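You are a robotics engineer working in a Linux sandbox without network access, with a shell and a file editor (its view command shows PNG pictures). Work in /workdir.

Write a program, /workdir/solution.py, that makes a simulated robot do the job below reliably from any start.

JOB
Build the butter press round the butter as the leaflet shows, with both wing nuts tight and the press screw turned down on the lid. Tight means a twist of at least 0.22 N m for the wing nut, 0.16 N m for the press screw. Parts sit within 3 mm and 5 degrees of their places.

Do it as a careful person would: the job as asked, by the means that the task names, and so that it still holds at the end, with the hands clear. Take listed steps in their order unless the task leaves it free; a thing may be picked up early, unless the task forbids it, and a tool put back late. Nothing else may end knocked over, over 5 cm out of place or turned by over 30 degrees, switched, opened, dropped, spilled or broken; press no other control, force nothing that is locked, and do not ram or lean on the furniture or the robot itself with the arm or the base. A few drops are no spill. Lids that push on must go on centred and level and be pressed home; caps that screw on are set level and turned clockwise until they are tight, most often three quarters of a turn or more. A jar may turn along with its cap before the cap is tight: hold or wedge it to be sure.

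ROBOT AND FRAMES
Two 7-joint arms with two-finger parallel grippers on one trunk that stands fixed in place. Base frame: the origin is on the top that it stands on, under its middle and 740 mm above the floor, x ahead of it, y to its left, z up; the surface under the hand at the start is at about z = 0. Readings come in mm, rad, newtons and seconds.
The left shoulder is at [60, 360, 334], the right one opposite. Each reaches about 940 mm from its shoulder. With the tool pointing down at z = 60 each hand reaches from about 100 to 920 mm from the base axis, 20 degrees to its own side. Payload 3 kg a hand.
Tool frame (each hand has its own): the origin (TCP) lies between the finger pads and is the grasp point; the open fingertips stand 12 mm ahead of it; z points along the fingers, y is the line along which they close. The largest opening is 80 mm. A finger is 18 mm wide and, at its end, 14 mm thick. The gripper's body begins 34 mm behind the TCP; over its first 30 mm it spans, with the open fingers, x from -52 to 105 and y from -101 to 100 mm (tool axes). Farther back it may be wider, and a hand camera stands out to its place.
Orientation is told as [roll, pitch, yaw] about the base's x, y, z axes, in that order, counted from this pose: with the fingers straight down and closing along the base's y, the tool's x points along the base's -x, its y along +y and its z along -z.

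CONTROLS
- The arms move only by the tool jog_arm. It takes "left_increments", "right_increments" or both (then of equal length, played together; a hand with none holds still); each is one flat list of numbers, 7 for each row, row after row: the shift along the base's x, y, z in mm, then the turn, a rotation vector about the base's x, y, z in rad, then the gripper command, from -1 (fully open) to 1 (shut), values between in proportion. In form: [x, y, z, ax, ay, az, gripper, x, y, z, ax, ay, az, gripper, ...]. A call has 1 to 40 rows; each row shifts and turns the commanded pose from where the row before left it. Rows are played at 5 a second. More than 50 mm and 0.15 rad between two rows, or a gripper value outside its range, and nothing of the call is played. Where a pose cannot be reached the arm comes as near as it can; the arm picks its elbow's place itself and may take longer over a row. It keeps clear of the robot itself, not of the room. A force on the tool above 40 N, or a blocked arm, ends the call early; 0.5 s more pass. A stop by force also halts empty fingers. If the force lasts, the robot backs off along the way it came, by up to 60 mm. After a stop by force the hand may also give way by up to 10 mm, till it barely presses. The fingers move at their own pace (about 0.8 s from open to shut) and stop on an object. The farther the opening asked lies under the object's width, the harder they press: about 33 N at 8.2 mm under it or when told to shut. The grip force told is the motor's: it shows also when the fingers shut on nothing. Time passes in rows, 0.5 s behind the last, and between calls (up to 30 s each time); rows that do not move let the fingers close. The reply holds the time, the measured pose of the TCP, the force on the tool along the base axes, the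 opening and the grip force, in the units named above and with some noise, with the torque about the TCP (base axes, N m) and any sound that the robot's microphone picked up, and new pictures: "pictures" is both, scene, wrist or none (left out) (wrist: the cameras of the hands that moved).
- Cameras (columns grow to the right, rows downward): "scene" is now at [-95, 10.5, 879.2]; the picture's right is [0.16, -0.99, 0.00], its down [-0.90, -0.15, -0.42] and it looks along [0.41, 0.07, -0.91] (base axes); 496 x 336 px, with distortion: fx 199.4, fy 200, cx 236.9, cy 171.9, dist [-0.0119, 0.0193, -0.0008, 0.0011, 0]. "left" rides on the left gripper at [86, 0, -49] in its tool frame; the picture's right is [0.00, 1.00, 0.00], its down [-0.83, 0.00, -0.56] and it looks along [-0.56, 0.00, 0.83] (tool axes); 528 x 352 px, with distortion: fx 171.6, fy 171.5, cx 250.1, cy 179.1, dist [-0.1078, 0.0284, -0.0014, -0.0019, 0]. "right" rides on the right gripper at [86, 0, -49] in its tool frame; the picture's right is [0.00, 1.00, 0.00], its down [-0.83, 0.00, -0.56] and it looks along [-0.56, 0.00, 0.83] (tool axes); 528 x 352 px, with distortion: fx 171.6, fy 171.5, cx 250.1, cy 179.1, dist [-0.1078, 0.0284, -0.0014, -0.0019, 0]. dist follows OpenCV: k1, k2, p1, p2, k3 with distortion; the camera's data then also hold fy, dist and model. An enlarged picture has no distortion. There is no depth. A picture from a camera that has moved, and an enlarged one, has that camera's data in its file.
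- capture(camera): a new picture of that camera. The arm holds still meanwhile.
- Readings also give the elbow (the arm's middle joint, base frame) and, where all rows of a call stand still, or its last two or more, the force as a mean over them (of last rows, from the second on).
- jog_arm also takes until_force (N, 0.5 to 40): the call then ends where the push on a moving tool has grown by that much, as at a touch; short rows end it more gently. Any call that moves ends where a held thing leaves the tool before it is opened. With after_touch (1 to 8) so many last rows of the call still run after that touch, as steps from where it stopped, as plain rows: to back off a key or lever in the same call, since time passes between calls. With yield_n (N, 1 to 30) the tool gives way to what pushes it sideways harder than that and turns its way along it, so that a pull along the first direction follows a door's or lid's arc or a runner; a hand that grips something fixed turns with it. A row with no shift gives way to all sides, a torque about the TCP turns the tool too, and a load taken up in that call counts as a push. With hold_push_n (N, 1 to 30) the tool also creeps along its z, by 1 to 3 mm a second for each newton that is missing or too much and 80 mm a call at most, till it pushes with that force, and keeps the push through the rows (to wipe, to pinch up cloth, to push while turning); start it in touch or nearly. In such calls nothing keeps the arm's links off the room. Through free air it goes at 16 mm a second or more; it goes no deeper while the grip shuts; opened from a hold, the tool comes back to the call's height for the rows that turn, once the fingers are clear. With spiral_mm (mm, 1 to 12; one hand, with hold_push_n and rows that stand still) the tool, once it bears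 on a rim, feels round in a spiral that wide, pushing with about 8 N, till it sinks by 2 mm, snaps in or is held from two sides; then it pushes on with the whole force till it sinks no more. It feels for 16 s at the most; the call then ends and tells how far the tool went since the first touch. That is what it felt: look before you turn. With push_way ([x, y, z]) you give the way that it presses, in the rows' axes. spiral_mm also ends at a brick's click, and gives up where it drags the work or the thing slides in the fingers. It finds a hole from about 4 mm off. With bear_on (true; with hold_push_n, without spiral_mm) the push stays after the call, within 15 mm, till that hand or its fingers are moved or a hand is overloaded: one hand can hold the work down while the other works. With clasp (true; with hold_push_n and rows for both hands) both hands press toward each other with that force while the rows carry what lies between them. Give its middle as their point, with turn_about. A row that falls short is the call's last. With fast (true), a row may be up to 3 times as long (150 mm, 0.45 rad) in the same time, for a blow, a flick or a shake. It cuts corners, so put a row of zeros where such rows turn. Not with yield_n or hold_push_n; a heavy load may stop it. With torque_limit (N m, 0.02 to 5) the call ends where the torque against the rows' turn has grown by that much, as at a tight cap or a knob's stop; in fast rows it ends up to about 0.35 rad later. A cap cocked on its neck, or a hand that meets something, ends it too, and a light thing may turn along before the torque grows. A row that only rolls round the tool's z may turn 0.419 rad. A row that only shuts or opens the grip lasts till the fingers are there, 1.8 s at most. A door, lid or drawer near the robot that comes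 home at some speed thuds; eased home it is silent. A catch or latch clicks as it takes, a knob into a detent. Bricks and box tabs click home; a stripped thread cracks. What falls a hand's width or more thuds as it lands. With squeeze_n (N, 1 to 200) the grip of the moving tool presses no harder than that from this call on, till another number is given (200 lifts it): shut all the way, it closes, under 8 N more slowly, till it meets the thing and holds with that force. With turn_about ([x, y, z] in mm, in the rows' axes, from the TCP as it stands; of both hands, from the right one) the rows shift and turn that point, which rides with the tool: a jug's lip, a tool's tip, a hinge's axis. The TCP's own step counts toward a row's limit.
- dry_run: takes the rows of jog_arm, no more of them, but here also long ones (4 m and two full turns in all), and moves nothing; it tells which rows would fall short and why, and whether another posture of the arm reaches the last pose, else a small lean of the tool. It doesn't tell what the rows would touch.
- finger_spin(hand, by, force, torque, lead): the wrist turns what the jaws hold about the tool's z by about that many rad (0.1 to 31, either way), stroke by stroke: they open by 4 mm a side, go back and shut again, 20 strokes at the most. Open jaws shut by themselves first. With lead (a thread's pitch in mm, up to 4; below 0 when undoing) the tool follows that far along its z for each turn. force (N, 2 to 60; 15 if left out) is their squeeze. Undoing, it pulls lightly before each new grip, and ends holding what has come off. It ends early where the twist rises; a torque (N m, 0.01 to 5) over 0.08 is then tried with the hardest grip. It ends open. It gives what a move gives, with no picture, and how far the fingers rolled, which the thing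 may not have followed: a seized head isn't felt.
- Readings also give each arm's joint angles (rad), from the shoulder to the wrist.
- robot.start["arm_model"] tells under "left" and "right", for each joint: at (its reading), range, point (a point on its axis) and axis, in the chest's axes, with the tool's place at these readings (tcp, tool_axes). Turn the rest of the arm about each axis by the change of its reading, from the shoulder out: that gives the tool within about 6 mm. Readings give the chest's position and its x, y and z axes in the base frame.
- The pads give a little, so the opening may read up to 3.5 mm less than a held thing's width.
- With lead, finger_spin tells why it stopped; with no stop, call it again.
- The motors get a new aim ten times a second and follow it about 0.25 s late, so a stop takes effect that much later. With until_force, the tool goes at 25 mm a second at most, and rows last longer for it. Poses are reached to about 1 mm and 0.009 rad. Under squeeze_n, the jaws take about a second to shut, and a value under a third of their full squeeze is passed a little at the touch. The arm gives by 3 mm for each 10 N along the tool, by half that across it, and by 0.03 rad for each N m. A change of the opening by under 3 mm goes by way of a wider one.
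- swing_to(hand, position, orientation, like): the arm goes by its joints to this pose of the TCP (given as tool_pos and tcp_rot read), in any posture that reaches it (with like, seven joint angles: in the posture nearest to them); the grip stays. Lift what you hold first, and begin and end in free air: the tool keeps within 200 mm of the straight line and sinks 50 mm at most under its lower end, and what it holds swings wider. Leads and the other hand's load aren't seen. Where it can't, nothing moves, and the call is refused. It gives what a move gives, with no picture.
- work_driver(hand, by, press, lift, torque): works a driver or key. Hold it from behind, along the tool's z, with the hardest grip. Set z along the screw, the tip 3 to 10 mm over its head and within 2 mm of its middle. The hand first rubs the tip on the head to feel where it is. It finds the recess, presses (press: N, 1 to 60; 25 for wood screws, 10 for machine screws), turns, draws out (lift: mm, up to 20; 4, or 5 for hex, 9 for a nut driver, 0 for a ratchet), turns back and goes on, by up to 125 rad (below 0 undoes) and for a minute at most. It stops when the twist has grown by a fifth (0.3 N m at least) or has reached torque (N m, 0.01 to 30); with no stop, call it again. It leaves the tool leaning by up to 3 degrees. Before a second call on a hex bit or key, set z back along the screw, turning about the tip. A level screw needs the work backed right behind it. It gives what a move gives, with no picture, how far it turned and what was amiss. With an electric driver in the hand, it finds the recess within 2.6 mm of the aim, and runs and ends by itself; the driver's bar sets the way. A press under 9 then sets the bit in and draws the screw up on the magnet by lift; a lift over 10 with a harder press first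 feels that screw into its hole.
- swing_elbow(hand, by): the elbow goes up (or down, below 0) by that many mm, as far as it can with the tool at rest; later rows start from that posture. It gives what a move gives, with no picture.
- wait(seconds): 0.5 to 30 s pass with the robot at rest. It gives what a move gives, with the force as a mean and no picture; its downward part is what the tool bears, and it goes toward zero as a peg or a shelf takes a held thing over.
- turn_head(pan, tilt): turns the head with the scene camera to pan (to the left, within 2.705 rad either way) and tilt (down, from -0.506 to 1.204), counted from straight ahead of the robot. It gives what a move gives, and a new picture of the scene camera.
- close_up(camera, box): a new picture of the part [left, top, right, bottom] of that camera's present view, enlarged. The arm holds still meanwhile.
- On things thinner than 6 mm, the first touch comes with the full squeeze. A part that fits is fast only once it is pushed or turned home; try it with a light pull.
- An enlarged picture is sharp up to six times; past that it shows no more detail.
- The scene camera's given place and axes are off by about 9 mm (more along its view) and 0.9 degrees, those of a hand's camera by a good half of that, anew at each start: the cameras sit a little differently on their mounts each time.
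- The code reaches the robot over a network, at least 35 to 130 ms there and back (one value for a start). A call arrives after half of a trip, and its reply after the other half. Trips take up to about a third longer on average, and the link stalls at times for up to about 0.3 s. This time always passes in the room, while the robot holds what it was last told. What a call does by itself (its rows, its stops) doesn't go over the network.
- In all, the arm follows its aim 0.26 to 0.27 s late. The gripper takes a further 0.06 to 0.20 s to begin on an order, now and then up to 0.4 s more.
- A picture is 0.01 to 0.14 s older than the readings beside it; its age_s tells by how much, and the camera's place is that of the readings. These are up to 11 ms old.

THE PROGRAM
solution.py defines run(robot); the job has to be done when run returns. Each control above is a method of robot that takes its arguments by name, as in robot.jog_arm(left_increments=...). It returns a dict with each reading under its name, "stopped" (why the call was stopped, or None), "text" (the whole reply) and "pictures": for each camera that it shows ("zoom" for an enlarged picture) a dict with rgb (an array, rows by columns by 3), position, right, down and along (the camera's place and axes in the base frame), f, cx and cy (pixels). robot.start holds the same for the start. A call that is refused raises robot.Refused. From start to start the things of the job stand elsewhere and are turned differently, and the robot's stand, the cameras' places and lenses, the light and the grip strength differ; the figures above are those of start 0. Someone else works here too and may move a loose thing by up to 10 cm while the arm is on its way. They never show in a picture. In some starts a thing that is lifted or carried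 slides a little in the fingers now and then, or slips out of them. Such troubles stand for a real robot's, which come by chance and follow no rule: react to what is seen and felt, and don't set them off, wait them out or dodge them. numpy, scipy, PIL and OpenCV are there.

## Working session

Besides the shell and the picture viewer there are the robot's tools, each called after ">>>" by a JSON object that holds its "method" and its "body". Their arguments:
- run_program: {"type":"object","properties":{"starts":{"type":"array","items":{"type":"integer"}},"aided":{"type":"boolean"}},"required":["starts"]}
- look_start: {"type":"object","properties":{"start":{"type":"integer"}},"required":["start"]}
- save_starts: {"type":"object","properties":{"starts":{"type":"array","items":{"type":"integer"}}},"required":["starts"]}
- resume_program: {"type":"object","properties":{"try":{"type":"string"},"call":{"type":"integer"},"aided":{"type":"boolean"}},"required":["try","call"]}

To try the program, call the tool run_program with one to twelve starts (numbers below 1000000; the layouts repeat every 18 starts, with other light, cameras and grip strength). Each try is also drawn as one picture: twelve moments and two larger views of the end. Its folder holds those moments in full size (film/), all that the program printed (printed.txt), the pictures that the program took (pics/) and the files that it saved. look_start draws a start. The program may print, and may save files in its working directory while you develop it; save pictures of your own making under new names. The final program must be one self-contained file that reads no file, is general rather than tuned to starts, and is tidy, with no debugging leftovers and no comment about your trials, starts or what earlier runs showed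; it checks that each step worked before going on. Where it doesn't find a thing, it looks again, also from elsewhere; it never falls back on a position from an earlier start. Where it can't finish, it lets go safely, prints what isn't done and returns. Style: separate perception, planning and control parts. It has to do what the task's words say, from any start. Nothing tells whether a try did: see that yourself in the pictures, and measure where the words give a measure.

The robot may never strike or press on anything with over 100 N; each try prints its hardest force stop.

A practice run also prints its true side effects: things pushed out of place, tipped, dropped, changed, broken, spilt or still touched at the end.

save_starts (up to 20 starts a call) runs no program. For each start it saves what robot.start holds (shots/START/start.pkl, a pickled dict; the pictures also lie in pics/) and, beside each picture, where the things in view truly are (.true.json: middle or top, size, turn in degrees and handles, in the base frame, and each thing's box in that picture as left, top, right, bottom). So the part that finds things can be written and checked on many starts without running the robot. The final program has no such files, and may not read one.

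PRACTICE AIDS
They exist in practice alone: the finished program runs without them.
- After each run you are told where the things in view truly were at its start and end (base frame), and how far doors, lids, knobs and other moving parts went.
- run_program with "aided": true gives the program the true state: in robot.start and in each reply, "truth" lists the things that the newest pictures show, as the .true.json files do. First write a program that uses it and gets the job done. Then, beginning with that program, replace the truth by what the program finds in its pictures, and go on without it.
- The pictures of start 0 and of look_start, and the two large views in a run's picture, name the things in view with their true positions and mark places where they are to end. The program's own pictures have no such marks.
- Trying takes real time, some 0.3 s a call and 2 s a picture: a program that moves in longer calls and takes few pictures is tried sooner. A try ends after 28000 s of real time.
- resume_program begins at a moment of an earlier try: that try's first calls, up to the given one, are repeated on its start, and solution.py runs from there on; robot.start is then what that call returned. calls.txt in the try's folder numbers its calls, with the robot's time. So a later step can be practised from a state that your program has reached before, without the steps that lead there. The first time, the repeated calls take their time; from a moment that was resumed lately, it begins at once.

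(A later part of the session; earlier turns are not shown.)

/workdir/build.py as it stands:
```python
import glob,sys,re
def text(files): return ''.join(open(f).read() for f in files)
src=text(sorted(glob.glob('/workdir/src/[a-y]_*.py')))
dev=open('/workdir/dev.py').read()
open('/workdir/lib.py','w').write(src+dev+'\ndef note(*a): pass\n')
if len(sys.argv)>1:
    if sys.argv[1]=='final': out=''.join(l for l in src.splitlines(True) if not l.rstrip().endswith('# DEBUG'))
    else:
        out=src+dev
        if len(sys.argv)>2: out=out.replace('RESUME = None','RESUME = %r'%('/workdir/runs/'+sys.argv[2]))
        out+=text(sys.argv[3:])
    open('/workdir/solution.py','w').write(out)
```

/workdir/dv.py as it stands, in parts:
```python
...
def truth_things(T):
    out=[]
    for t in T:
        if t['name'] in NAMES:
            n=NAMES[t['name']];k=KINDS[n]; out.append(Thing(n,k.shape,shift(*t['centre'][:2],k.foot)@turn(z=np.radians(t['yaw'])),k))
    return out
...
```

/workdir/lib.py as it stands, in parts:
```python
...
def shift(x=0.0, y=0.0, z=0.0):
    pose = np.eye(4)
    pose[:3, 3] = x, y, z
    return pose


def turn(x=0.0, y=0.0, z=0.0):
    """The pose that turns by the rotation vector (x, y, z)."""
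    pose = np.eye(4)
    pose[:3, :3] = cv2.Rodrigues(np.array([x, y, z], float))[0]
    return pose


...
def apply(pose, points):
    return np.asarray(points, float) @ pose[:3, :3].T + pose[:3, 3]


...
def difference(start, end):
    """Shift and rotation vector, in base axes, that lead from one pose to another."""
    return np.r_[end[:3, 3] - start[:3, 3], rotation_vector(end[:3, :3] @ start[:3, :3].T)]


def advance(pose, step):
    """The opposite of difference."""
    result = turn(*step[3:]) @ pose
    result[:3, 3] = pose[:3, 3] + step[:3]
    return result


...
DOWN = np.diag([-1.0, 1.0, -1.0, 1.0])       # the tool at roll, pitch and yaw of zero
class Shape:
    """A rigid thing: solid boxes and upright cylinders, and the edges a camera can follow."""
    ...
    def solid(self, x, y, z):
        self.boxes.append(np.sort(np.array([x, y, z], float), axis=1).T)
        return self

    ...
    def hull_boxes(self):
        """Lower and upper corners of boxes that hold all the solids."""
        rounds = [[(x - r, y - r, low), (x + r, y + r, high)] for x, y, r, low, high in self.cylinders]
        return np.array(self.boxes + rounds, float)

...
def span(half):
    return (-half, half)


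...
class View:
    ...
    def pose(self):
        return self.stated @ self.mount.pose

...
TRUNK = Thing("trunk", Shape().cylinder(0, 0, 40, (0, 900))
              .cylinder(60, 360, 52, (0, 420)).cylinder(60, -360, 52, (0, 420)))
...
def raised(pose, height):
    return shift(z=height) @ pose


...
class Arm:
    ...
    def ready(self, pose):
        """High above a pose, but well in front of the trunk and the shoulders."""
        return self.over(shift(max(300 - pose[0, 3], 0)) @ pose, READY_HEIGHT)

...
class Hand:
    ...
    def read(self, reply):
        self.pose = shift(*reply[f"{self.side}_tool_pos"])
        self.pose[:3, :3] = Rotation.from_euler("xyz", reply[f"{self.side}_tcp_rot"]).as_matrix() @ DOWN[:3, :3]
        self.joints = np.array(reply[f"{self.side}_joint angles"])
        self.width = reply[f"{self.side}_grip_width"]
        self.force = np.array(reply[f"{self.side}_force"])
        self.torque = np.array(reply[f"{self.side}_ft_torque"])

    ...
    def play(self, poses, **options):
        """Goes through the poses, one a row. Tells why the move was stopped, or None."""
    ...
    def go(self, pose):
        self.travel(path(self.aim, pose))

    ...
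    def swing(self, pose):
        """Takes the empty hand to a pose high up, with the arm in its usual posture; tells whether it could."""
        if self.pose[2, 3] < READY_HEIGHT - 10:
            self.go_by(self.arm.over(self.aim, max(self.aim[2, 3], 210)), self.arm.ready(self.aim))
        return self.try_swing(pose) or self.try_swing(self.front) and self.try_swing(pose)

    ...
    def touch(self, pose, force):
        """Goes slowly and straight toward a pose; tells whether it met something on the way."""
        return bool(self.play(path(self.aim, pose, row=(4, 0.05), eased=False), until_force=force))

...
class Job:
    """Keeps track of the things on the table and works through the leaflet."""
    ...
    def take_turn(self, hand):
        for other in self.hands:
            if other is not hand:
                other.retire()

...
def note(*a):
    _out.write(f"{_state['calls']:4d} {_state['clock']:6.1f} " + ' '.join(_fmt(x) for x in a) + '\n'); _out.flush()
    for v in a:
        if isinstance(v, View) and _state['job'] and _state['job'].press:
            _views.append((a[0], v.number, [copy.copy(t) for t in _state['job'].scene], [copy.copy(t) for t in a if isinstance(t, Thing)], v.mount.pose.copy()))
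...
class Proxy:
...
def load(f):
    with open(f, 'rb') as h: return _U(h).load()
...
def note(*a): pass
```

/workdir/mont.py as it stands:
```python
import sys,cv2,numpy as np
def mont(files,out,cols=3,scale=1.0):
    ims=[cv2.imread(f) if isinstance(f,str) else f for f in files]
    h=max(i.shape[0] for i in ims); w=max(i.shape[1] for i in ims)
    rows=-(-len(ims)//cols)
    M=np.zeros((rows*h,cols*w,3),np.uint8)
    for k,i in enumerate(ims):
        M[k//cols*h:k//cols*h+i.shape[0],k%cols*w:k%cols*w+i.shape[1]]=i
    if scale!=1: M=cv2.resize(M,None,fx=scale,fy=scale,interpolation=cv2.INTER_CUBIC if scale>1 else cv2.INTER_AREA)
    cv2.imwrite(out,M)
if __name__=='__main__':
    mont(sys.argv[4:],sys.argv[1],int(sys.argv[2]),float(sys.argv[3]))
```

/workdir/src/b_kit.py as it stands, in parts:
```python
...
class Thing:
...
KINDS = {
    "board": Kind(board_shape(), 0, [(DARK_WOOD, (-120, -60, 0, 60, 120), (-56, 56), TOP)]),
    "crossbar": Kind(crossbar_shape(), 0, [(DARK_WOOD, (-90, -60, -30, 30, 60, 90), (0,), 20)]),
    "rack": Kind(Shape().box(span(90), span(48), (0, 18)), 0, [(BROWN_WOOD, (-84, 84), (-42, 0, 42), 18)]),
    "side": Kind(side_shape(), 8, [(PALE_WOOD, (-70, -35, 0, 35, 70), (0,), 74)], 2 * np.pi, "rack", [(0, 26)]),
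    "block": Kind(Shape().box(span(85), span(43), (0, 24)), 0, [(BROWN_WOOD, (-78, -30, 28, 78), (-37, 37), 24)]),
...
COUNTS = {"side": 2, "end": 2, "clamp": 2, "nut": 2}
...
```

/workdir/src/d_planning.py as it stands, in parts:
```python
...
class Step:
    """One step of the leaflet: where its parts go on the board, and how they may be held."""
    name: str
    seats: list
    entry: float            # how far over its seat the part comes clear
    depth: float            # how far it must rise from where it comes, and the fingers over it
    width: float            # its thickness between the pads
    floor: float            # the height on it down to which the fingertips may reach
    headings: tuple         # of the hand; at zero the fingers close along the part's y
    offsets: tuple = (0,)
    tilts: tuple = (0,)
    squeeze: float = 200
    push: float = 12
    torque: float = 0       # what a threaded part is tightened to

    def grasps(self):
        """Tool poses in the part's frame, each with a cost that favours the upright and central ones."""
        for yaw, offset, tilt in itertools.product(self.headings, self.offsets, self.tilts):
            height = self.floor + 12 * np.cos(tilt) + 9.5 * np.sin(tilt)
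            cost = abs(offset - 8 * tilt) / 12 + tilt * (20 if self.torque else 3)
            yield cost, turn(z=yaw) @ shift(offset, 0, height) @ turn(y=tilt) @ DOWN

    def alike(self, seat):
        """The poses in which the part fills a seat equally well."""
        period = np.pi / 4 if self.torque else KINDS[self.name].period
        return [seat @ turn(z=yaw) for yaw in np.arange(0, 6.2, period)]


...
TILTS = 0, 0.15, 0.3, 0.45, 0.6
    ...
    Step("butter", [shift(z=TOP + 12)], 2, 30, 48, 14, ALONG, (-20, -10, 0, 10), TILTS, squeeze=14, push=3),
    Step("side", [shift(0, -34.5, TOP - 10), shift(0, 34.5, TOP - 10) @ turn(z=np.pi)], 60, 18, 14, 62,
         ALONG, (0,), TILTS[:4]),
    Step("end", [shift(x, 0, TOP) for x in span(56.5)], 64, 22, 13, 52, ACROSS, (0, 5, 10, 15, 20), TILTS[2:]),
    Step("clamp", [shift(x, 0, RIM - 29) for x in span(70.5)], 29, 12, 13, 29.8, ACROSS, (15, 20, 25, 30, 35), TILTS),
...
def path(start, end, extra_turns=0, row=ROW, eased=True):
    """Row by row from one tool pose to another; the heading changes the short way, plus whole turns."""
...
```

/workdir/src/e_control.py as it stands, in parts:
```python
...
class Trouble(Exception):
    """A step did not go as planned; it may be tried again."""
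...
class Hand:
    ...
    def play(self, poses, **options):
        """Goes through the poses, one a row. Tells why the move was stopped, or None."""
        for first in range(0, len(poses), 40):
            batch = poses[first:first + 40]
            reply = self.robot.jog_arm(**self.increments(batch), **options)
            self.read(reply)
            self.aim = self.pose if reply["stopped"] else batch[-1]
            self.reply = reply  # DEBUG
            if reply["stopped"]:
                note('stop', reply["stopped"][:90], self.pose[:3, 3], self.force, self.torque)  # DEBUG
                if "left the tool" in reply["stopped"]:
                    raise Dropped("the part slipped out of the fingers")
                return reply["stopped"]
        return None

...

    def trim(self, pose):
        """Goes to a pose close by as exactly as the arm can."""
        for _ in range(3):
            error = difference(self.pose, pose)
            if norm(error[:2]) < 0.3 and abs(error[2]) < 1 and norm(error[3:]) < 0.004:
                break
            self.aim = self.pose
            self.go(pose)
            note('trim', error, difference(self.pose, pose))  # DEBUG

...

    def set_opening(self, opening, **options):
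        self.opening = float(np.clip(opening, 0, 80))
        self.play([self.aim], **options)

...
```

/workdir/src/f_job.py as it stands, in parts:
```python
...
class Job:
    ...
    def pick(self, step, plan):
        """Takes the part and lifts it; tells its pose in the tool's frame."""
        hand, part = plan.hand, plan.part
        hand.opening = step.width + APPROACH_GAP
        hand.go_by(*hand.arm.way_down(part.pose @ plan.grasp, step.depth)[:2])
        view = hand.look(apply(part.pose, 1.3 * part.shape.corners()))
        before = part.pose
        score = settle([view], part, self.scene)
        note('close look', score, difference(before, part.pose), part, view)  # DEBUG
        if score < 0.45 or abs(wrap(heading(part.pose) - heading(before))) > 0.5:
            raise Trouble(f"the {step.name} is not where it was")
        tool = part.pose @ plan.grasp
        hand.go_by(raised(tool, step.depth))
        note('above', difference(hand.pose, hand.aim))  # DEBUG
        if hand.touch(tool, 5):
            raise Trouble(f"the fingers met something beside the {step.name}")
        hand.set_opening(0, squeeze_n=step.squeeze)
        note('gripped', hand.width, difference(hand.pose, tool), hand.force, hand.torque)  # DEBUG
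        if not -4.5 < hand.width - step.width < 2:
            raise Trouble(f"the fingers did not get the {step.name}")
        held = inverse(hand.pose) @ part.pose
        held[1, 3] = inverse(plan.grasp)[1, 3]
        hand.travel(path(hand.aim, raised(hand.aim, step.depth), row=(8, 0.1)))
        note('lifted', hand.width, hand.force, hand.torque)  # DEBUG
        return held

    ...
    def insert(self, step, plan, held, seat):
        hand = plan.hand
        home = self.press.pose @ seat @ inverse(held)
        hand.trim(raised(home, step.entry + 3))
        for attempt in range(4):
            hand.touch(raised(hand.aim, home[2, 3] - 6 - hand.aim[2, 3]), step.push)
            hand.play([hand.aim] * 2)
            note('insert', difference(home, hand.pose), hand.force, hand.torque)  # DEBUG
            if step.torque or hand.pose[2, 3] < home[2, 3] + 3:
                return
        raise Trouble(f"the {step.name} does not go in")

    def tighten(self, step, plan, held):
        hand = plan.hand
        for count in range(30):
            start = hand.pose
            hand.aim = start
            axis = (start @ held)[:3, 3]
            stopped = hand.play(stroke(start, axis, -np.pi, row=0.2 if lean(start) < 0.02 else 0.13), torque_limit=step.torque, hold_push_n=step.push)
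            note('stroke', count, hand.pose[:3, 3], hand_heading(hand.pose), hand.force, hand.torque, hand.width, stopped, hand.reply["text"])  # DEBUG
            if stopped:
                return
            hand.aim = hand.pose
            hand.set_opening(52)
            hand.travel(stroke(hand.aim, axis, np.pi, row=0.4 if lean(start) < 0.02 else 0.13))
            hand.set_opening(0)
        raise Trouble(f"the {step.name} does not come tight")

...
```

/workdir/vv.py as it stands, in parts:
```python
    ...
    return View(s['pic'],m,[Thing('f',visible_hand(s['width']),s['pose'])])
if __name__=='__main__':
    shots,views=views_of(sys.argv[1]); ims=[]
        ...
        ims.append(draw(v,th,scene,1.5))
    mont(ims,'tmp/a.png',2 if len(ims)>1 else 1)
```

```bash
cd /workdir && ./lg 011 0 9999 200 | grep -v -E 'dry ok|^  File|^    [~^a-z]'
```

```text
  30    0.0 CHECKPOINT
  32   66.3 plan plate left 3.2 [0.00 0.00 22.8] 0.30 0.04
  34   69.1 close look 0.90 [0.60 0.15 -0.00](0 0 -7) <plate [319.3 279.8 -0.00] 87.6 err [0.30 -0.15 -0.00] -0.4 t0> v34
  35   70.6 above [0.80 -0.35 0.27](-2 2 1)
  37   73.8 gripped 52.0 [2.10 -0.75 0.27](-2 0 1) [-0.60 0.10 -0.30] [-0.01 0.03 0.00]
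  38   75.1 lifted 52.0 [-0.40 -0.20 -0.60] [0.01 -0.01 -0.02]
  41   80.5 sight 0.86 [0.39 0.19 0.16](0 0 -1) 0.95 [-0.13 0.39 -0.16](-3 3 4) v41 <plate [308.7 46.8 36.3] 104.2 err [0.69 -0.26 0.32] 0.2 t0> <board [309.7 49.2 0.16] 104.4 err [0.67 0.15 0.16] -0.
  42   81.6 trim [1.00 2.44 -5.3](-1 1 4) [-1.20 -0.16 -0.72](-3 1 -2)
  43   82.6 trim [-1.20 -0.16 -0.72](-3 1 -2) [-0.10 -0.96 -0.52](-3 1 -4)
  44   83.6 trim [-0.10 -0.96 -0.52](-3 1 -4) [0.90 0.24 0.68](6 3 5)
  45   85.0 stop stopped in row 4 (left hand): the force on the tool changed by as much as was asked; the c [309.0 50.0 44.4] [0.90 0.30 0.00] [0.02 -0.03 0.03]
  46   86.0 insert [-0.10 0.06 0.02](-5 -5 -6) [0.70 0.10 0.10] [0.01 -0.03 0.04]
  50   89.5 verify 0.91 [-0.42 0.28 -0.74](3 -3 -2) v50 <plate [309.3 48.7 21.3] 104.3 err [0.32 -1.34 -0.68] -0.7 t0> <board [309.4 49.1 0.06] 104.4 err [0.50 0.17 0.06] -0.6 t0>
  50   89.5 CHECKPOINT
  53   96.0 plan butter left 3.4 [-10.0 0.00 28.9] 0.45 0.05
  55   98.8 close look 0.63 [0.76 -0.42 0.00](0 -0 1) <butter [275.6 438.2 4.0] 53.1 err [0.57 0.17 -0.50] 0.1 t0> v55
  56  100.1 above [0.07 -1.63 1.14](1 5 2)
  58  104.1 gripped 48.0 [-0.03 0.07 0.74](2 -2 0) [0.00 -0.10 -0.10] [0.03 0.04 -0.02]
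  59  106.0 lifted 48.0 [0.30 -0.10 -1.70] [-0.03 -0.02 -0.02]
  63  115.8 sight 0.78 [0.48 -0.47 0.10](0 0 2) 0.73 [-0.03 0.19 -0.89](0 -17 1) v63 <butter [309.9 48.1 50.3] -75.6 err [-0.09 0.36 -0.25] -0.6 t0> <board [309.9 48.7 0.10] 104.5 err [0.91 -0.34 0.10
  64  116.9 trim [-0.02 0.19 -5.1](14 -1 1) [-1.02 0.59 -0.72](4 7 2)
  65  117.9 trim [-1.02 0.59 -0.72](4 7 2) [1.38 -0.21 -0.02](-2 -5 -0)
  66  118.9 trim [1.38 -0.21 -0.02](-2 -5 -0) [0.18 -0.71 -0.82](2 6 2)
  67  120.1 stop stopped in row 3 (left hand): the force on the tool changed by as much as was asked; the c [307.0 58.8 68.0] [0.90 -0.70 -0.20] [-0.01 0.03 -0.02]
  68  121.1 insert [-0.28 0.61 0.42](-5 -5 -1) [0.10 -0.60 -0.50] [-0.01 0.02 0.03]
  72  125.9 verify 0.81 [0.33 0.50 0.51](7 -5 -3) v72 <butter [309.2 49.2 40.6] -75.8 err [0.38 0.15 0.08] 0.2 t0> <board [309.7 49.0 0.07] 104.4 err [0.80 0.02 0.07] -0.6 t0>
  72  125.9 CHECKPOINT
  75  131.3 plan side left -0.62 [0.00 0.00 74.0] 0.00 0.50
  77  134.3 close look 0.96 [0.26 0.23 0.00](-0 -0 -0) <side [478.4 381.0 8.0] -79.3 err [0.42 0.03 0.00] -0.3 t0> v77
  78  135.9 above [0.92 0.63 2.00](-4 -3 -2)
  80  138.8 gripped 13.8 [0.52 0.43 0.90](-3 -5 -2) [0.10 0.30 0.40] [0.01 0.00 0.01]
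  81  140.3 lifted 13.8 [0.20 0.20 -1.00] [-0.01 -0.03 0.03]
  84  146.7 sight 0.82 [-0.06 0.44 0.06](0 1 -1) 0.84 [0.11 0.52 -0.59](1 -0 3) v84 <side [277.0 40.7 87.2] -75.8 err [-0.07 -0.26 0.20] 0.2 t0> <board [309.7 49.4 0.06] 104.4 err [0.74 0.42 0.06] -0.
  85  147.9 trim [-0.61 0.07 -6.2](2 2 4) [-0.71 0.27 0.50](-6 -0 -4)
  86  148.9 trim [-0.71 0.27 0.50](-6 -0 -4) [0.29 0.27 0.00](5 -3 -1)
  87  149.8 trim [0.29 0.27 0.00](5 -3 -1) [0.19 0.17 -0.10](5 -3 1)
  88  154.1 stop stopped in row 18 (left hand): the force on the tool changed by as much as was asked; the  [277.5 37.9 93.8] [0.10 -0.40 -0.40] [0.00 -0.01 0.02]
  89  155.1 insert [1.41 -2.57 3.3](0 2 -1) [-0.70 -0.50 -0.30] [-0.02 0.02 -0.03]
  90  156.3 stop stopped in row 3 (left hand): the force on the tool changed by as much as was asked; the c [277.8 37.7 92.3] [-1.80 2.00 2.80] [-0.01 -0.03 -0.03]
  91  157.3 insert [1.71 -2.67 1.80](-2 1 -3) [-0.60 1.10 1.30] [-0.01 -0.02 -0.02]
  95  161.2 verify 0.92 [-0.48 0.86 -0.04](11 -4 2) v95 <side [275.6 40.6 18.1] -75.5 err [0.05 0.54 0.06] -0.5 t0> <board [309.7 49.9 0.07] 104.4 err [0.79 0.79 0.07] -0.6 t0>
  95  161.2 CHECKPOINT
  98  167.9 plan side left -0.08 [0.00 0.00 74.0] 0.00 0.21
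 100  170.4 close look 0.92 [0.01 0.77 0.00](0 0 -2) <side [427.1 371.8 8.0] -79.3 err [0.15 -0.18 -0.00] -0.3 t0> v100
 101  171.9 above [0.85 0.92 0.50](-2 -0 -1)
 103  174.7 gripped 13.8 [-0.25 -1.58 0.50](-2 -0 -1) [-0.60 -0.50 0.70] [0.00 0.01 0.01]
 104  176.2 lifted 13.8 [-0.30 0.20 -1.30] [0.00 -0.02 -0.01]
 108  187.6 sight 0.80 [-0.25 -0.16 0.32](0 0 1) 0.91 [0.13 0.42 -0.72](-3 3 2) v108 <side [343.9 56.2 87.1] 104.4 err [-0.10 -0.01 0.12] -0.6 t0> <board [309.5 49.7 0.32] 104.4 err [0.48 0.69 0.32] -
 109  188.9 trim [-1.05 2.54 -6.1](-7 -1 1) [0.65 -0.16 -0.31](2 2 1)
 110  189.8 trim [0.65 -0.16 -0.31](2 2 1) [-0.45 -0.26 -0.01](2 2 1)
 111  190.8 trim [-0.45 -0.26 -0.01](2 2 1) [-0.05 -1.46 0.19](2 2 1)
 112  195.0 stop stopped in row 18 (left hand): the force on the tool changed by as much as was asked; the  [342.5 57.1 95.5] [2.80 -0.50 0.20] [0.00 -0.14 0.06]
 113  195.9 insert [-1.45 2.46 4.9](4 -4 -1) [3.4 1.50 0.70] [0.04 -0.24 0.02]
 114  197.0 stop stopped in row 3 (left hand): the force on the tool changed by as much as was asked; the c [342.1 59.3 95.7] [1.30 2.40 1.00] [0.01 -0.03 -0.01]
 115  198.0 insert [-0.95 2.36 4.9](3 1 -1) [-0.20 1.40 0.10] [0.00 0.04 0.00]
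 116  199.1 stop stopped in row 3 (left hand): the force on the tool changed by as much as was asked; the c [342.4 59.3 95.7] [-0.10 1.50 1.60] [-0.06 -0.02 -0.02]
 117  200.1 insert [-0.65 2.46 4.9](3 1 -1) [0.30 0.00 0.00] [-0.01 0.00 0.03]
 118  201.1 stop stopped in row 3 (left hand): the force on the tool changed by as much as was asked; the c [342.6 59.3 95.7] [0.60 -0.20 0.00] [-0.04 -0.03 0.05]
 119  202.1 insert [-0.25 1.66 4.7](2 0 -1) [-0.80 -0.40 0.80] [-0.06 -0.03 0.00]
 119  202.1 FAILED Traceback (most recent call last):
         ~~~~~~~~^^
<run_path>.Trouble: the side does not go in

 119  202.1 END 214.4 14.8
```

```bash
cd /workdir && cat > x1.py <<'EOF'

def run(robot):
    global _out
    _out = open('log.txt', 'w'); robot = Proxy(robot); job=Job(robot); rec=[]
    for h in job.hands: h.go(h.front)
    for h,P in ((job.left,shift(300,60,200)@turn(z=1.7)@DOWN),(job.right,shift(320,100,200)@turn(z=.2)@turn(y=.5)@DOWN)):
        job.take_turn(h); h.swing(h.arm.ready(P)); h.go(P)
        def log(tag): rec.append((h.side,tag,difference(P,h.aim),difference(h.aim,h.pose),h.joints))
        log('arrive')
        for k in range(3): h.read(robot.wait(seconds=1)); log('wait')
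        for ax in (0,1):
            for d in [.4]*8+[-.4]*16+[.4]*8:
                v=np.zeros(3); v[ax]=d; h.play([shift(*v)@h.aim]); log('xy'[ax])
        for d in [4]*5+[-4]*5:
            h.play([raised(h.aim,d)]); log('z')
        for d in [4]*5+[-4]*5:
            h.play([raised(h.aim,d)],until_force=8); log('zf')
        for rep in range(3):
            h.go(raised(P,70)); log('up')
            h.touch(P,8); log('touch'); h.play([h.aim]*2); log('still')
        rng=np.random.default_rng(0)
        for rep in range(6):
            h.go(advance(P,rng.normal(size=6)*[5,5,5,.02,.02,.02])); h.go(P); log('back')
            h.play([advance(P,np.array([1.5,1.5,1.5,.012,.012,.012])*a*np.array([np.cos(k*2.2),np.sin(k*2.2),np.cos(k*2.9),np.sin(k*1.7),np.cos(k*1.7),np.sin(k*2.6)])) for k,a in enumerate(np.linspace(1.5,0,16))]); log('dither')
    pickle.dump(rec,open('rec.pkl','wb'))
EOF
python - <<'EOF'
s=open('/workdir/build.py').read()
s=s.replace("if len(sys.argv)>2: out","if len(sys.argv)>2 and sys.argv[2]!='-': out")
open('/workdir/build.py','w').write(s)
EOF
python build.py dev - x1.py
```

```text
(no output)
```

>>> {"method": "run_program", "body": {"starts": [5], "aided": true}}

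```text
start 5: the program ran to its end; ended at 274 s after 237 calls; force stops 0; side effects: none; picture: runs/012_start5/film.png
truly, at the start (base frame, mm): press board middle [309.0, 49.0, 79.0], turned -75.0 degrees; pattern plate middle [319.0, 280.0, 9.0], turned -92.0 degrees; butter block middle [275.0, 438.0, 24.0], turned -127.0 degrees; long mould side middle [427.0, 372.0, 45.0], turned -79.0 degrees; short mould end middle [473.0, -170.0, 40.0], turned -99.0 degrees; brass clamp middle [259.0, -121.0, 18.0], turned -84.0 degrees; long mould side middle [478.0, 381.0, 45.0], turned -79.0 degrees; short mould end middle [463.0, -229.0, 40.0], turned -99.0 degrees; brass clamp middle [290.0, -185.0, 18.0], turned -95.0 degrees; pressing lid middle [325.0, -303.0, 17.0], turned -76.0 degrees; crossbar middle [462.0, 98.0, 11.0], turned -83.0 degrees; wing nut middle [201.0, -203.0, 11.0], turned -86.0 degrees; wing nut middle [215.0, -337.0, 11.0], turned -104.0 degrees; press screw middle [454.0, -286.0, 44.0], turned -99.0 degrees; grooved block middle [453.0, 376.0, 9.0], turned -79.0 degrees; leaflet middle [633.0, 65.0, 133.0], turned -90.0 degrees
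truly, at the end (base frame, mm): press board middle [309.0, 49.0, 79.0], turned -75.0 degrees; pattern plate middle [319.0, 280.0, 9.0], turned -92.0 degrees; butter block middle [275.0, 438.0, 24.0], turned -127.0 degrees; long mould side middle [427.0, 372.0, 45.0], turned -79.0 degrees; short mould end middle [473.0, -170.0, 40.0], turned -99.0 degrees; brass clamp middle [259.0, -121.0, 18.0], turned -84.0 degrees; long mould side middle [478.0, 381.0, 45.0], turned -79.0 degrees; short mould end middle [463.0, -229.0, 40.0], turned -99.0 degrees; brass clamp middle [290.0, -185.0, 18.0], turned -95.0 degrees; pressing lid middle [325.0, -303.0, 17.0], turned -76.0 degrees; crossbar middle [462.0, 98.0, 11.0], turned -83.0 degrees; wing nut middle [201.0, -203.0, 11.0], turned -86.0 degrees; wing nut middle [215.0, -337.0, 11.0], turned -104.0 degrees; press screw middle [454.0, -286.0, 44.0], turned -99.0 degrees; leaflet middle [633.0, 65.0, 133.0], turned -90.0 degrees; grooved block middle [453.0, 376.0, 9.0], turned -79.0 degrees
```

```bash
cd /workdir && python - <<'EOF'
import pickle,numpy as np,itertools
rec=pickle.load(open('runs/012_start5/rec.pkl','rb'))
for (side,tag),g in itertools.groupby(rec,key=lambda r:r[:2]):
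    g=list(g)
    if tag in 'xy':
        k='xy'.index(tag); print(side,tag,' '.join('%.1f'%(r[2][k]+r[3][k]) for r in g),'| other',' '.join('%.1f'%(r[3][1-k]) for r in g[::4]))
    else: print(side[0],tag,' ; '.join(' '.join('%.1f'%v for v in r[3][:3])+(' ('+' '.join('%.0f'%(1e3*v) for v in r[3][3:])+')' if tag[0]!='z' else '') for r in g),end=' || ' if tag in('up','touch','back') else '\n')
EOF
```

```text
l arrive 0.4 0.5 -2.1 (2 0 3)
l wait 0.4 0.5 -1.9 (2 0 3) ; 0.4 0.5 -1.9 (2 0 3) ; 0.4 0.5 -1.9 (2 0 3)
left x 0.5 0.4 0.6 1.5 1.5 2.4 2.4 3.6 3.5 2.7 1.6 1.6 0.7 0.5 0.6 -0.5 -0.4 -0.4 -1.5 -2.2 -2.7 -2.8 -2.8 -2.8 -2.8 -2.8 -2.8 -1.2 -1.3 -0.3 -0.5 -0.5 | other 0.6 0.8 1.3 -0.5 0.3 -1.1 -0.7 -1.4
left y 0.1 0.9 0.8 1.9 2.7 3.7 3.6 3.8 3.3 2.5 1.5 1.6 1.6 0.6 -0.5 -0.4 -0.4 -1.5 -2.6 -2.6 -2.6 -2.5 -3.6 -3.6 -2.6 -2.4 -2.4 -1.4 -1.4 -0.5 0.2 0.3 | other 0.7 -0.7 -1.1 -0.6 0.0 0.4 -0.7 0.1
l z 1.0 0.4 0.5 ; 0.0 0.3 -0.1 ; 0.0 -0.6 0.1 ; 1.0 -0.1 -0.8 ; 1.1 0.8 0.5 ; 1.0 0.4 1.0 ; 1.0 0.6 1.0 ; 0.4 0.3 0.0 ; 0.7 0.4 0.2 ; 0.4 0.5 0.0
l zf 0.4 0.7 -0.5 ; 0.4 0.6 -0.4 ; -0.1 0.8 0.1 ; 0.2 -0.4 0.0 ; -0.1 0.0 0.4 ; -0.9 0.4 0.7 ; -0.8 0.5 0.1 ; -1.9 0.3 0.9 ; -1.0 -0.1 0.8 ; -0.8 0.1 0.6
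l up 2.9 -1.2 -0.6 (2 0 3) || l touch 1.2 0.6 -1.3 (2 0 3) || l still 1.2 0.6 -1.0 (2 0 3)
l up 2.0 -0.2 -3.3 (2 0 3) || l touch 0.8 1.0 -0.8 (2 0 3) || l still 0.8 1.0 -0.6 (2 0 3)
l up 1.7 1.8 -1.0 (2 0 3) || l touch 0.5 -0.7 0.1 (2 0 3) || l still 0.5 -0.7 0.3 (2 0 3)
l back -0.6 0.6 -0.9 (2 0 3) || l dither 0.4 0.9 -0.2 (-4 -1 2)
l back -1.0 1.0 0.2 (-4 -1 2) || l dither 0.5 -0.8 -0.9 (2 0 -0)
l back 0.2 -0.3 -0.9 (2 2 0) || l dither 0.8 -0.5 -0.5 (-0 2 4)
l back 1.4 0.0 -0.1 (-2 -3 1) || l dither 0.3 -0.3 -1.4 (2 0 -0)
l back 0.2 -0.2 -0.2 (0 -3 0) || l dither 0.0 -0.5 -0.9 (3 -7 4)
l back -0.3 0.4 -1.2 (2 -5 3) || l dither 0.5 -1.0 -2.1 (-2 -4 -3)
r arrive 1.2 1.8 1.3 (-1 -4 4)
r wait 1.2 1.8 1.5 (-1 -4 4) ; 1.2 1.8 1.5 (-1 -4 4) ; 1.2 1.8 1.5 (-1 -4 4)
right x 1.9 1.1 1.4 2.7 2.6 3.6 3.6 3.6 3.6 2.4 2.4 1.4 0.3 0.3 0.3 -0.9 -0.8 -0.8 -1.9 -2.1 -3.0 -3.0 -3.6 -3.5 -2.5 -2.4 -1.7 -2.1 -2.4 -1.1 -0.6 0.2 | other 2.0 -0.1 0.1 0.5 0.4 0.8 0.0 0.1
right y -0.3 -0.3 0.9 1.9 1.9 2.9 2.9 2.9 2.9 2.9 1.9 1.9 1.9 1.9 0.8 0.6 -0.7 -0.7 -1.7 -1.7 -1.4 -2.7 -2.6 -2.6 -2.4 -2.4 -2.4 -2.4 -2.4 -1.7 -0.3 0.5 | other 0.1 0.5 0.3 0.8 -0.2 0.2 0.3 0.3
r z 0.7 -0.6 0.1 ; -0.4 -0.4 0.0 ; -0.5 -0.5 0.3 ; -0.7 0.4 -0.3 ; -0.3 -0.8 -0.7 ; -0.4 -0.7 0.1 ; -0.4 0.5 0.1 ; -0.3 0.8 -0.1 ; 0.9 0.9 -0.1 ; -0.4 0.6 0.6
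r zf -0.4 0.4 -0.2 ; -0.2 -0.7 -0.1 ; 0.3 -0.8 -0.2 ; -0.1 -0.6 0.1 ; -0.4 0.1 0.2 ; -0.9 -0.2 0.3 ; -0.4 -0.3 0.6 ; -0.4 -0.3 -0.3 ; -1.0 -0.1 -0.6 ; 0.0 0.0 0.3
r up -1.1 0.3 0.3 (2 -1 2) || r touch 0.8 0.6 -0.4 (2 1 2) || r still 0.7 0.6 -0.1 (2 1 2)
r up 2.6 2.5 -0.1 (2 -1 2) || r touch 0.1 0.5 -0.2 (2 1 2) || r still 0.2 0.4 0.0 (2 1 2)
r up 0.2 -0.1 1.3 (2 -1 2) || r touch -1.0 0.4 -1.8 (2 1 2) || r still -0.9 0.4 -1.5 (2 1 2)
r back 0.2 0.0 -0.8 (3 -4 2) || r dither -0.6 -0.6 -0.5 (3 -1 -0)
r back -0.4 -0.3 -1.0 (-1 -4 -0) || r dither 0.6 0.2 -0.5 (-2 -1 -2)
r back 1.3 -0.2 -1.4 (-2 -1 -2) || r dither -0.6 -0.8 -0.2 (2 -3 -2)
r back -1.0 -0.3 -0.2 (2 -3 -2) || r dither -0.6 0.2 -1.2 (-2 1 -0)
r back 1.2 -0.8 -0.4 (-0 1 -1) || r dither -0.6 -0.6 -1.8 (-3 0 4)
r back 0.2 -0.5 -1.9 (-3 0 4) || r dither -0.2 -0.5 -1.7 (1 -4 1)
```

```bash
cd /workdir && python - <<'EOF'
p='src/e_control.py'; s=open(p).read()
a=s.index("    def trim(self, pose):"); b=s.index("    def set_opening(")
s=s[:a]+'''    def touch(self, pose, force, row=4.0):
        """Goes slowly and straight toward a pose; tells whether it met something on the way."""
        start, way = self.aim, difference(self.aim, pose)
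        stopped = self.play(path(start, pose, row=(row, 0.05), eased=False), until_force=force)
        if stopped and "on the row's line" in stopped:
            self.aim = advance(start, way * (difference(start, self.pose)[:3] @ way[:3]) / (way[:3] @ way[:3]))
        return bool(stopped)

'''+s[b:]
s=s.replace("note('stop', reply[\"stopped\"][:90], self.pose[:3, 3], self.force, self.torque)  # DEBUG","\"row's line\" in reply[\"stopped\"] or note('stop', reply[\"stopped\"], self.pose[:3, 3], self.force, self.torque)  # DEBUG")
open(p,'w').write(s)
p='src/f_job.py'; s=open(p).read()
a=s.index("        hand.trim(raised(home"); b=s.index("    def tighten(")
s=s[:a]+'''        hand.go(raised(home, step.entry + 5))
        if step.entry > step.lead_in and hand.touch(raised(home, step.lead_in + 3), 4):
            raise Trouble(f"the {step.name} met something on its way down")
        for attempt in range(4):
            hand.touch(raised(home, min(step.lead_in - 5, hand.aim[2, 3] - home[2, 3] - 3)), step.push, row=1.5) or hand.touch(raised(home, -6), step.push, row=3)
            hand.play([hand.aim] * 2)
            note('insert', difference(home, hand.pose), hand.force, hand.torque)  # DEBUG
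            if step.torque or hand.pose[2, 3] < home[2, 3] + 3:
                return
        raise Trouble(f"the {step.name} does not go in")

'''+s[b:]
s=s.replace("        note('above', difference(hand.pose, hand.aim))  # DEBUG\n","")
open(p,'w').write(s)
p='src/d_planning.py'; s=open(p).read()
s=s.replace("    torque: float = 0       # what a threaded part is tightened to\n","""    torque: float = 0       # what a threaded part is tightened to
    lead_in: float = None   # how far over its seat it meets what guides it, if that is less than entry

    def __post_init__(self):
        self.lead_in = self.lead_in or self.entry
""")
s=s.replace("ALONG, (0,), TILTS[:4]),\n    Step(\"end\"","ALONG, (0,), TILTS[:4], lead_in=10),\n    Step(\"end\"")
open(p,'w').write(s)
EOF
ls runs/011_start5/*.pkl; tail -3 runs/011_start5/calls.txt; python build.py dev 011_start5/state95.pkl
```

```text
runs/011_start5/state30.pkl
runs/011_start5/state50.pkl
runs/011_start5/state72.pkl
runs/011_start5/state95.pkl
runs/011_start5/views.pkl
117 200.1 s jog_arm
118 201.1 s jog_arm
119 202.1 s jog_arm
```

>>> {"method": "resume_program", "body": {"try": "011_start5", "call": 95, "aided": true}}

```text
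start 5: the program ran to its end; ended at 189 s after 15 calls; force stops 0; side effects: press side0 is still touched; picture: runs/013_start5/film.png
truly, at the start (base frame, mm): press board middle [309.0, 49.0, 79.0], turned -75.0 degrees; pattern plate middle [319.0, 280.0, 9.0], turned -92.0 degrees; butter block middle [275.0, 438.0, 24.0], turned -127.0 degrees; long mould side middle [427.0, 372.0, 45.0], turned -79.0 degrees; short mould end middle [473.0, -170.0, 40.0], turned -99.0 degrees; brass clamp middle [259.0, -121.0, 18.0], turned -84.0 degrees; long mould side middle [478.0, 381.0, 45.0], turned -79.0 degrees; short mould end middle [463.0, -229.0, 40.0], turned -99.0 degrees; brass clamp middle [290.0, -185.0, 18.0], turned -95.0 degrees; pressing lid middle [325.0, -303.0, 17.0], turned -76.0 degrees; crossbar middle [462.0, 98.0, 11.0], turned -83.0 degrees; wing nut middle [201.0, -203.0, 11.0], turned -86.0 degrees; wing nut middle [215.0, -337.0, 11.0], turned -104.0 degrees; press screw middle [454.0, -286.0, 44.0], turned -99.0 degrees; grooved block middle [453.0, 376.0, 9.0], turned -79.0 degrees; leaflet middle [633.0, 65.0, 133.0], turned -90.0 degrees
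truly, at the end (base frame, mm): press board middle [309.0, 49.0, 79.0], turned -75.0 degrees; pattern plate middle [310.0, 50.0, 31.0], turned -75.0 degrees; butter block middle [313.0, 48.0, 60.0], turned 104.0 degrees; long mould side middle [343.0, 56.0, 117.0], turned 105.0 degrees; short mould end middle [473.0, -170.0, 40.0], turned -99.0 degrees; brass clamp middle [259.0, -121.0, 18.0], turned -84.0 degrees; long mould side middle [276.0, 41.0, 55.0], turned -75.0 degrees; short mould end middle [463.0, -229.0, 40.0], turned -99.0 degrees; brass clamp middle [290.0, -185.0, 18.0], turned -95.0 degrees; pressing lid middle [325.0, -303.0, 17.0], turned -76.0 degrees; crossbar middle [462.0, 98.0, 11.0], turned -83.0 degrees; wing nut middle [201.0, -203.0, 11.0], turned -86.0 degrees; wing nut middle [215.0, -337.0, 11.0], turned -104.0 degrees; press screw middle [454.0, -286.0, 44.0], turned -99.0 degrees; leaflet middle [633.0, 65.0, 133.0], turned -90.0 degrees; holding block middle [463.0, -229.0, 12.0], turned -99.0 degrees
FAILED Trouble('the side met something on its way down')
```

```bash
cd /workdir && sed -i 's/| cut -c1/| grep -v -E "dry ok|^  File|^    +[~^a-z]|CHECKPOINT|Traceback" | cut -c1/' lg && ./lg 013 0 9999 200
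```

```text
  98  167.0 plan side left -0.08 [0.00 0.00 74.0] 0.00 0.21
 100  169.4 close look 0.93 [-0.34 0.68 -0.00](0 -0 -1) <side [426.8 371.7 8.0] -79.3 err [-0.21 -0.27 -0.00] -0.3 t0> v100
 103  173.7 gripped 14.0 [0.19 -0.67 0.50](-4 -1 0) [-0.10 -0.60 0.90] [-0.05 0.03 0.04]
 104  175.3 lifted 14.0 [-0.50 -0.30 -1.10] [0.02 -0.02 -0.03]
 108  186.7 sight 0.77 [-0.64 -0.03 0.20](0 -0 0) 0.91 [0.03 -0.15 -0.39](3 1 2) v108 <side [344.1 55.1 86.8] 104.3 err [0.19 0.16 -0.21] -0.7 t0> <board [309.1 49.8 0.20] 104.4 err [0.04 0.82 0.20] -
<run_path>.Trouble: the side met something on its way down

 110  188.9 END 42.4 2.17
```

```bash
cd /workdir && sed -i 's/60, 18, 14, 62,/64, 18, 14, 64.5,/; s/64, 22, 13, 52, ACROSS/64, 22, 13, 54.5, ACROSS/' src/d_planning.py && python build.py dev 011_start5/state72.pkl
```

```text
(no output)
```

>>> {"method": "resume_program", "body": {"try": "011_start5", "call": 72, "aided": true}}

```text
start 5: the program ran to its end; ended at 329 s after 116 calls; force stops 0; side effects: press clamp0 is still touched; picture: runs/014_start5/film.png
truly, at the start (base frame, mm): press board middle [309.0, 49.0, 79.0], turned -75.0 degrees; pattern plate middle [319.0, 280.0, 9.0], turned -92.0 degrees; butter block middle [275.0, 438.0, 24.0], turned -127.0 degrees; long mould side middle [427.0, 372.0, 45.0], turned -79.0 degrees; short mould end middle [473.0, -170.0, 40.0], turned -99.0 degrees; brass clamp middle [259.0, -121.0, 18.0], turned -84.0 degrees; long mould side middle [478.0, 381.0, 45.0], turned -79.0 degrees; short mould end middle [463.0, -229.0, 40.0], turned -99.0 degrees; brass clamp middle [290.0, -185.0, 18.0], turned -95.0 degrees; pressing lid middle [325.0, -303.0, 17.0], turned -76.0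 degrees; crossbar middle [462.0, 98.0, 11.0], turned -83.0 degrees; wing nut middle [201.0, -203.0, 11.0], turned -86.0 degrees; wing nut middle [215.0, -337.0, 11.0], turned -104.0 degrees; press screw middle [454.0, -286.0, 44.0], turned -99.0 degrees; grooved block middle [453.0, 376.0, 9.0], turned -79.0 degrees; leaflet middle [633.0, 65.0, 133.0], turned -90.0 degrees
truly, at the end (base frame, mm): press board middle [309.0, 49.0, 79.0], turned -75.0 degrees; pattern plate middle [309.0, 50.0, 31.0], turned -76.0 degrees; butter block middle [311.0, 49.0, 60.0], turned 104.0 degrees; long mould side middle [343.0, 59.0, 55.0], turned 105.0 degrees; short mould end middle [294.0, 104.0, 60.0], turned -75.0 degrees; brass clamp middle [259.0, -120.0, 30.0], turned -84.0 degrees; long mould side middle [276.0, 41.0, 55.0], turned -75.0 degrees; short mould end middle [324.0, -5.0, 60.0], turned -75.0 degrees; brass clamp middle [327.0, -18.0, 82.0], turned -75.0 degrees; pressing lid middle [325.0, -303.0, 17.0], turned -76.0 degrees; crossbar middle [462.0, 98.0, 11.0], turned -83.0 degrees; wing nut middle [201.0, -203.0, 11.0], turned -86.0 degrees; wing nut middle [215.0, -337.0, 11.0], turned -104.0 degrees; press screw middle [454.0, -286.0, 44.0], turned -99.0 degrees; holding block middle [463.0, -229.0, 12.0], turned -99.0 degrees; copper hopper middle [244.0, -475.0, 21.0], turned -90.0 degrees
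FAILED Trouble('there is no clear way for the clamp')
```

```bash
cd /workdir && ./lg 014 0 9999 170 | grep -v lifted
```

```text
  75  131.2 plan side left -0.87 [0.00 0.00 76.5] 0.00 0.51
  77  134.1 close look 0.96 [0.00 0.23 0.00](-0 -0 -1) <side [478.2 381.0 8.0] -79.3 err [0.17 0.03 0.00] -0.3 t0> v77
  80  138.4 gripped 13.5 [0.47 -0.07 1.30](2 0 2) [-0.30 0.10 0.40] [-0.03 -0.06 0.01]
  84  146.3 sight 0.80 [-0.54 0.40 0.03](1 1 -1) 0.84 [0.22 0.12 -0.67](-1 -0 3) v84 <side [276.5 40.4 91.0] -75.9 err [0.36 -0.50 -0.03] 0.1 t0> <board [309.2 49.4 0.03]
  89  154.9 insert [0.34 0.24 -0.03](-6 -5 -2) [0.70 -2.70 0.90] [-0.10 0.00 0.00]
  93  158.8 verify 0.95 [-0.34 -0.25 -0.55](-4 3 -5) v93 <side [276.7 40.5 17.6] -75.8 err [0.51 -0.40 -0.41] 0.2 t0> <board [309.8 49.3 0.14] 104.4 err [0.77 0.43 0.14] 
  96  165.6 plan side left -0.33 [0.00 0.00 76.5] 0.00 0.21
  98  168.0 close look 0.93 [-0.08 0.63 0.00](0 0 -1) <side [427.1 371.7 8.0] -79.3 err [0.06 -0.32 -0.00] -0.3 t0> v98
 101  172.1 gripped 13.8 [-1.04 -0.52 0.30](2 2 -3) [0.70 0.10 -0.40] [-0.01 0.00 0.03]
 106  185.0 sight 0.82 [-0.17 0.24 0.11](0 -0 -1) 0.89 [-0.26 1.17 -0.50](-9 3 2) v106 <side [344.3 57.1 90.2] 104.4 err [-0.04 -0.15 0.20] -0.6 t1> <board [309.6 49.6 0.
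 111  193.9 insert [1.21 0.38 -0.00](-4 -2 1) [1.60 -2.40 -0.50] [-0.08 -0.01 0.00]
 115  198.1 verify 0.95 [-0.32 -0.71 -0.46](-2 3 1) v115 <side [343.5 58.3 17.6] 104.4 err [0.37 -0.62 -0.42] -0.6 t0> <board [309.3 49.9 0.04] 104.3 err [0.29 0.85 0.04]
 119  209.1 plan end right 2.21 [0.00 -15.0 69.8] 0.60 0.50
 121  211.5 close look 0.88 [0.27 0.88 0.00](-0 0 1) <end [472.8 -170.7 8.0] -99.6 err [-0.22 -0.73 0.00] -0.6 t0> v121
 124  215.7 gripped 12.1 [0.19 0.38 0.17](-0 -2 3) [-0.10 0.00 0.70] [0.00 0.03 -0.04]
 128  222.0 sight 0.67 [-0.11 -1.10 -0.09](-0 1 3) 0.88 [0.54 0.84 -0.45](-3 5 3) v128 <end [294.6 103.5 102.0] -75.9 err [0.44 -1.50 0.99] 0.1 t1> <board [309.2 48.8 -0.
 132  231.3 insert [-0.82 0.55 0.50](-2 -2 2) [-0.70 -0.70 0.60] [-0.02 0.00 0.00]
 136  235.2 verify 0.93 [0.25 0.56 2.04](-10 5 2) v136 <end [294.4 103.9 30.2] -75.4 err [0.06 -1.02 2.20] -0.4 t0> <board [309.2 49.1 0.18] 104.5 err [0.19 0.11 0.18] -0
 140  246.7 plan end left 3.5 [0.00 15.0 69.8] 0.60 0.85
 142  249.1 close look 0.95 [0.26 1.96 0.00](-0 0 -0) <end [462.6 -229.1 8.0] 80.3 err [-0.41 -0.07 -0.00] -0.7 t0> v142
 145  253.3 gripped 12.3 [-0.20 0.96 0.77](-0 -1 1) [0.20 0.00 -0.30] [0.03 -0.01 -0.04]
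 149  260.2 sight 0.66 [-0.22 0.87 0.53](-1 0 3) 0.86 [1.08 0.30 -0.27](-1 11 1) v149 <end [323.4 -7.5 101.5] 104.3 err [0.13 -0.59 0.53] -0.7 t1> <board [308.9 50.0 0.53
 153  269.5 insert [0.19 -1.05 0.47](-0 0 2) [-0.80 -1.60 0.40] [-0.04 -0.01 -0.05]
 157  273.4 verify 0.92 [0.25 -0.09 -0.01](9 4 6) v157 <end [322.9 -4.9 28.2] 105.0 err [-0.89 0.27 0.24] -0.0 t0> <board [308.6 49.5 0.28] 104.6 err [-0.42 0.47 0.28] -0
 161  285.2 plan clamp right 2.50 [0.00 -15.0 45.1] 0.60 0.67
 163  287.9 close look 0.85 [1.29 0.63 -0.00](0 -0 -0) <clamp [290.9 -185.1 -0.00] 84.5 err [0.86 -0.15 -0.00] -0.5 t0> v163
 166  291.7 gripped 12.4 [-0.51 -0.49 0.57](-2 0 1) [-0.80 1.00 0.40] [0.02 -0.03 0.00]
 170  297.1 sight 0.72 [0.95 -0.29 0.03](-1 -1 -1) 0.81 [-0.93 -0.26 0.58](0 -44 1) v170 <clamp [325.7 -18.6 98.3] 104.6 err [-0.17 0.25 -0.77] -0.4 t0> <board [309.6 49.
 174  304.3 insert [-0.28 0.69 0.20](1 2 -1) [-1.00 -0.90 -0.20] [0.01 -0.05 0.02]
 178  308.0 verify 0.88 [0.29 -0.24 1.02](-3 13 -3) v178 <clamp [327.4 -18.6 64.2] 104.4 err [0.25 -0.33 0.18] -0.6 t0> <board [309.5 49.3 0.10] 104.5 err [0.50 0.35 0.10
 182  320.8 plan clamp left 3.5 [0.00 15.0 45.1] 0.60 0.19
 184  323.8 close look 0.90 [-1.03 0.48 -0.00](0 0 -5) <clamp [259.3 -121.2 -0.00] 95.9 err [0.34 -0.23 -0.00] -0.1 t0> v184
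 187  327.6 gripped 12.8 [-1.48 -0.37 0.47](1 4 1) [1.20 -1.10 0.10] [0.00 -0.01 -0.02]
<run_path>.Trouble: there is no clear way for the clamp

 188  329.0 END 265.5 10.9
```

```bash
cd /workdir && cat > t3.py <<'EOF'
from dv import *
import json,glob
def truth_scene(s):
    T={}
    for f in glob.glob(f'/workdir/shots/{s}/pics/*.true.json'):
        for t in json.load(open(f))['things']: T[(t['name'],tuple(t['centre']))]=t
    return list(T.values())
def top(things,title=''):
    im=np.full((330,500,3),255,np.uint8)
    for t in things:
        for lo,hi in t.shape.hull_boxes():
            P=apply(t.pose,[(lo[0],lo[1],lo[2]),(hi[0],lo[1],lo[2]),(hi[0],hi[1],lo[2]),(lo[0],hi[1],lo[2])])
            cv2.polylines(im,[(np.c_[(580-P[:,1])*.47,(680-P[:,0])*.47]*16).astype(np.int32)],True,{'crossbar':(0,0,255),'leaflet':(255,0,0),'nut':(0,140,0)}.get(t.name,(0,0,0)),1,cv2.LINE_AA,4)
    cv2.putText(im,title,(5,18),0,.6,(0,0,0)); return im
if __name__=='__main__':
    ims=[]
    for s in range(18):
        T=truth_scene(s); th=truth_things(T)
        L=[t for t in T if t['name']=='leaflet']
        for t in L: th.append(Thing('leaflet',Shape().solid(span(210),span(96.5),(0,1)),shift(*t['centre'][:2])@turn(z=np.radians(t['yaw']))))
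        print(s,[n for n in KINDS if sum(t.name==n for t in th)!=COUNTS.get(n,1)],len(L),end='; ')
        ims.append(top(th+[TRUNK],str(s)))
    mont(ims,'tmp/a.png',4,.85)
EOF
python t3.py
```

```text
0 ['rack'] 1; 1 ['block'] 1; 2 ['block'] 1; 3 ['block'] 1; 4 ['block'] 1; 5 ['block'] 1; 6 ['block'] 1; 7 ['block'] 1; 8 ['block'] 1; 9 ['block'] 1; 10 ['block'] 1; 11 [] 0; 12 [] 0; 13 ['block'] 1; 14 ['block'] 1; 15 ['block'] 1; 16 ['rack'] 1; 17 ['rack'] 1; 
```

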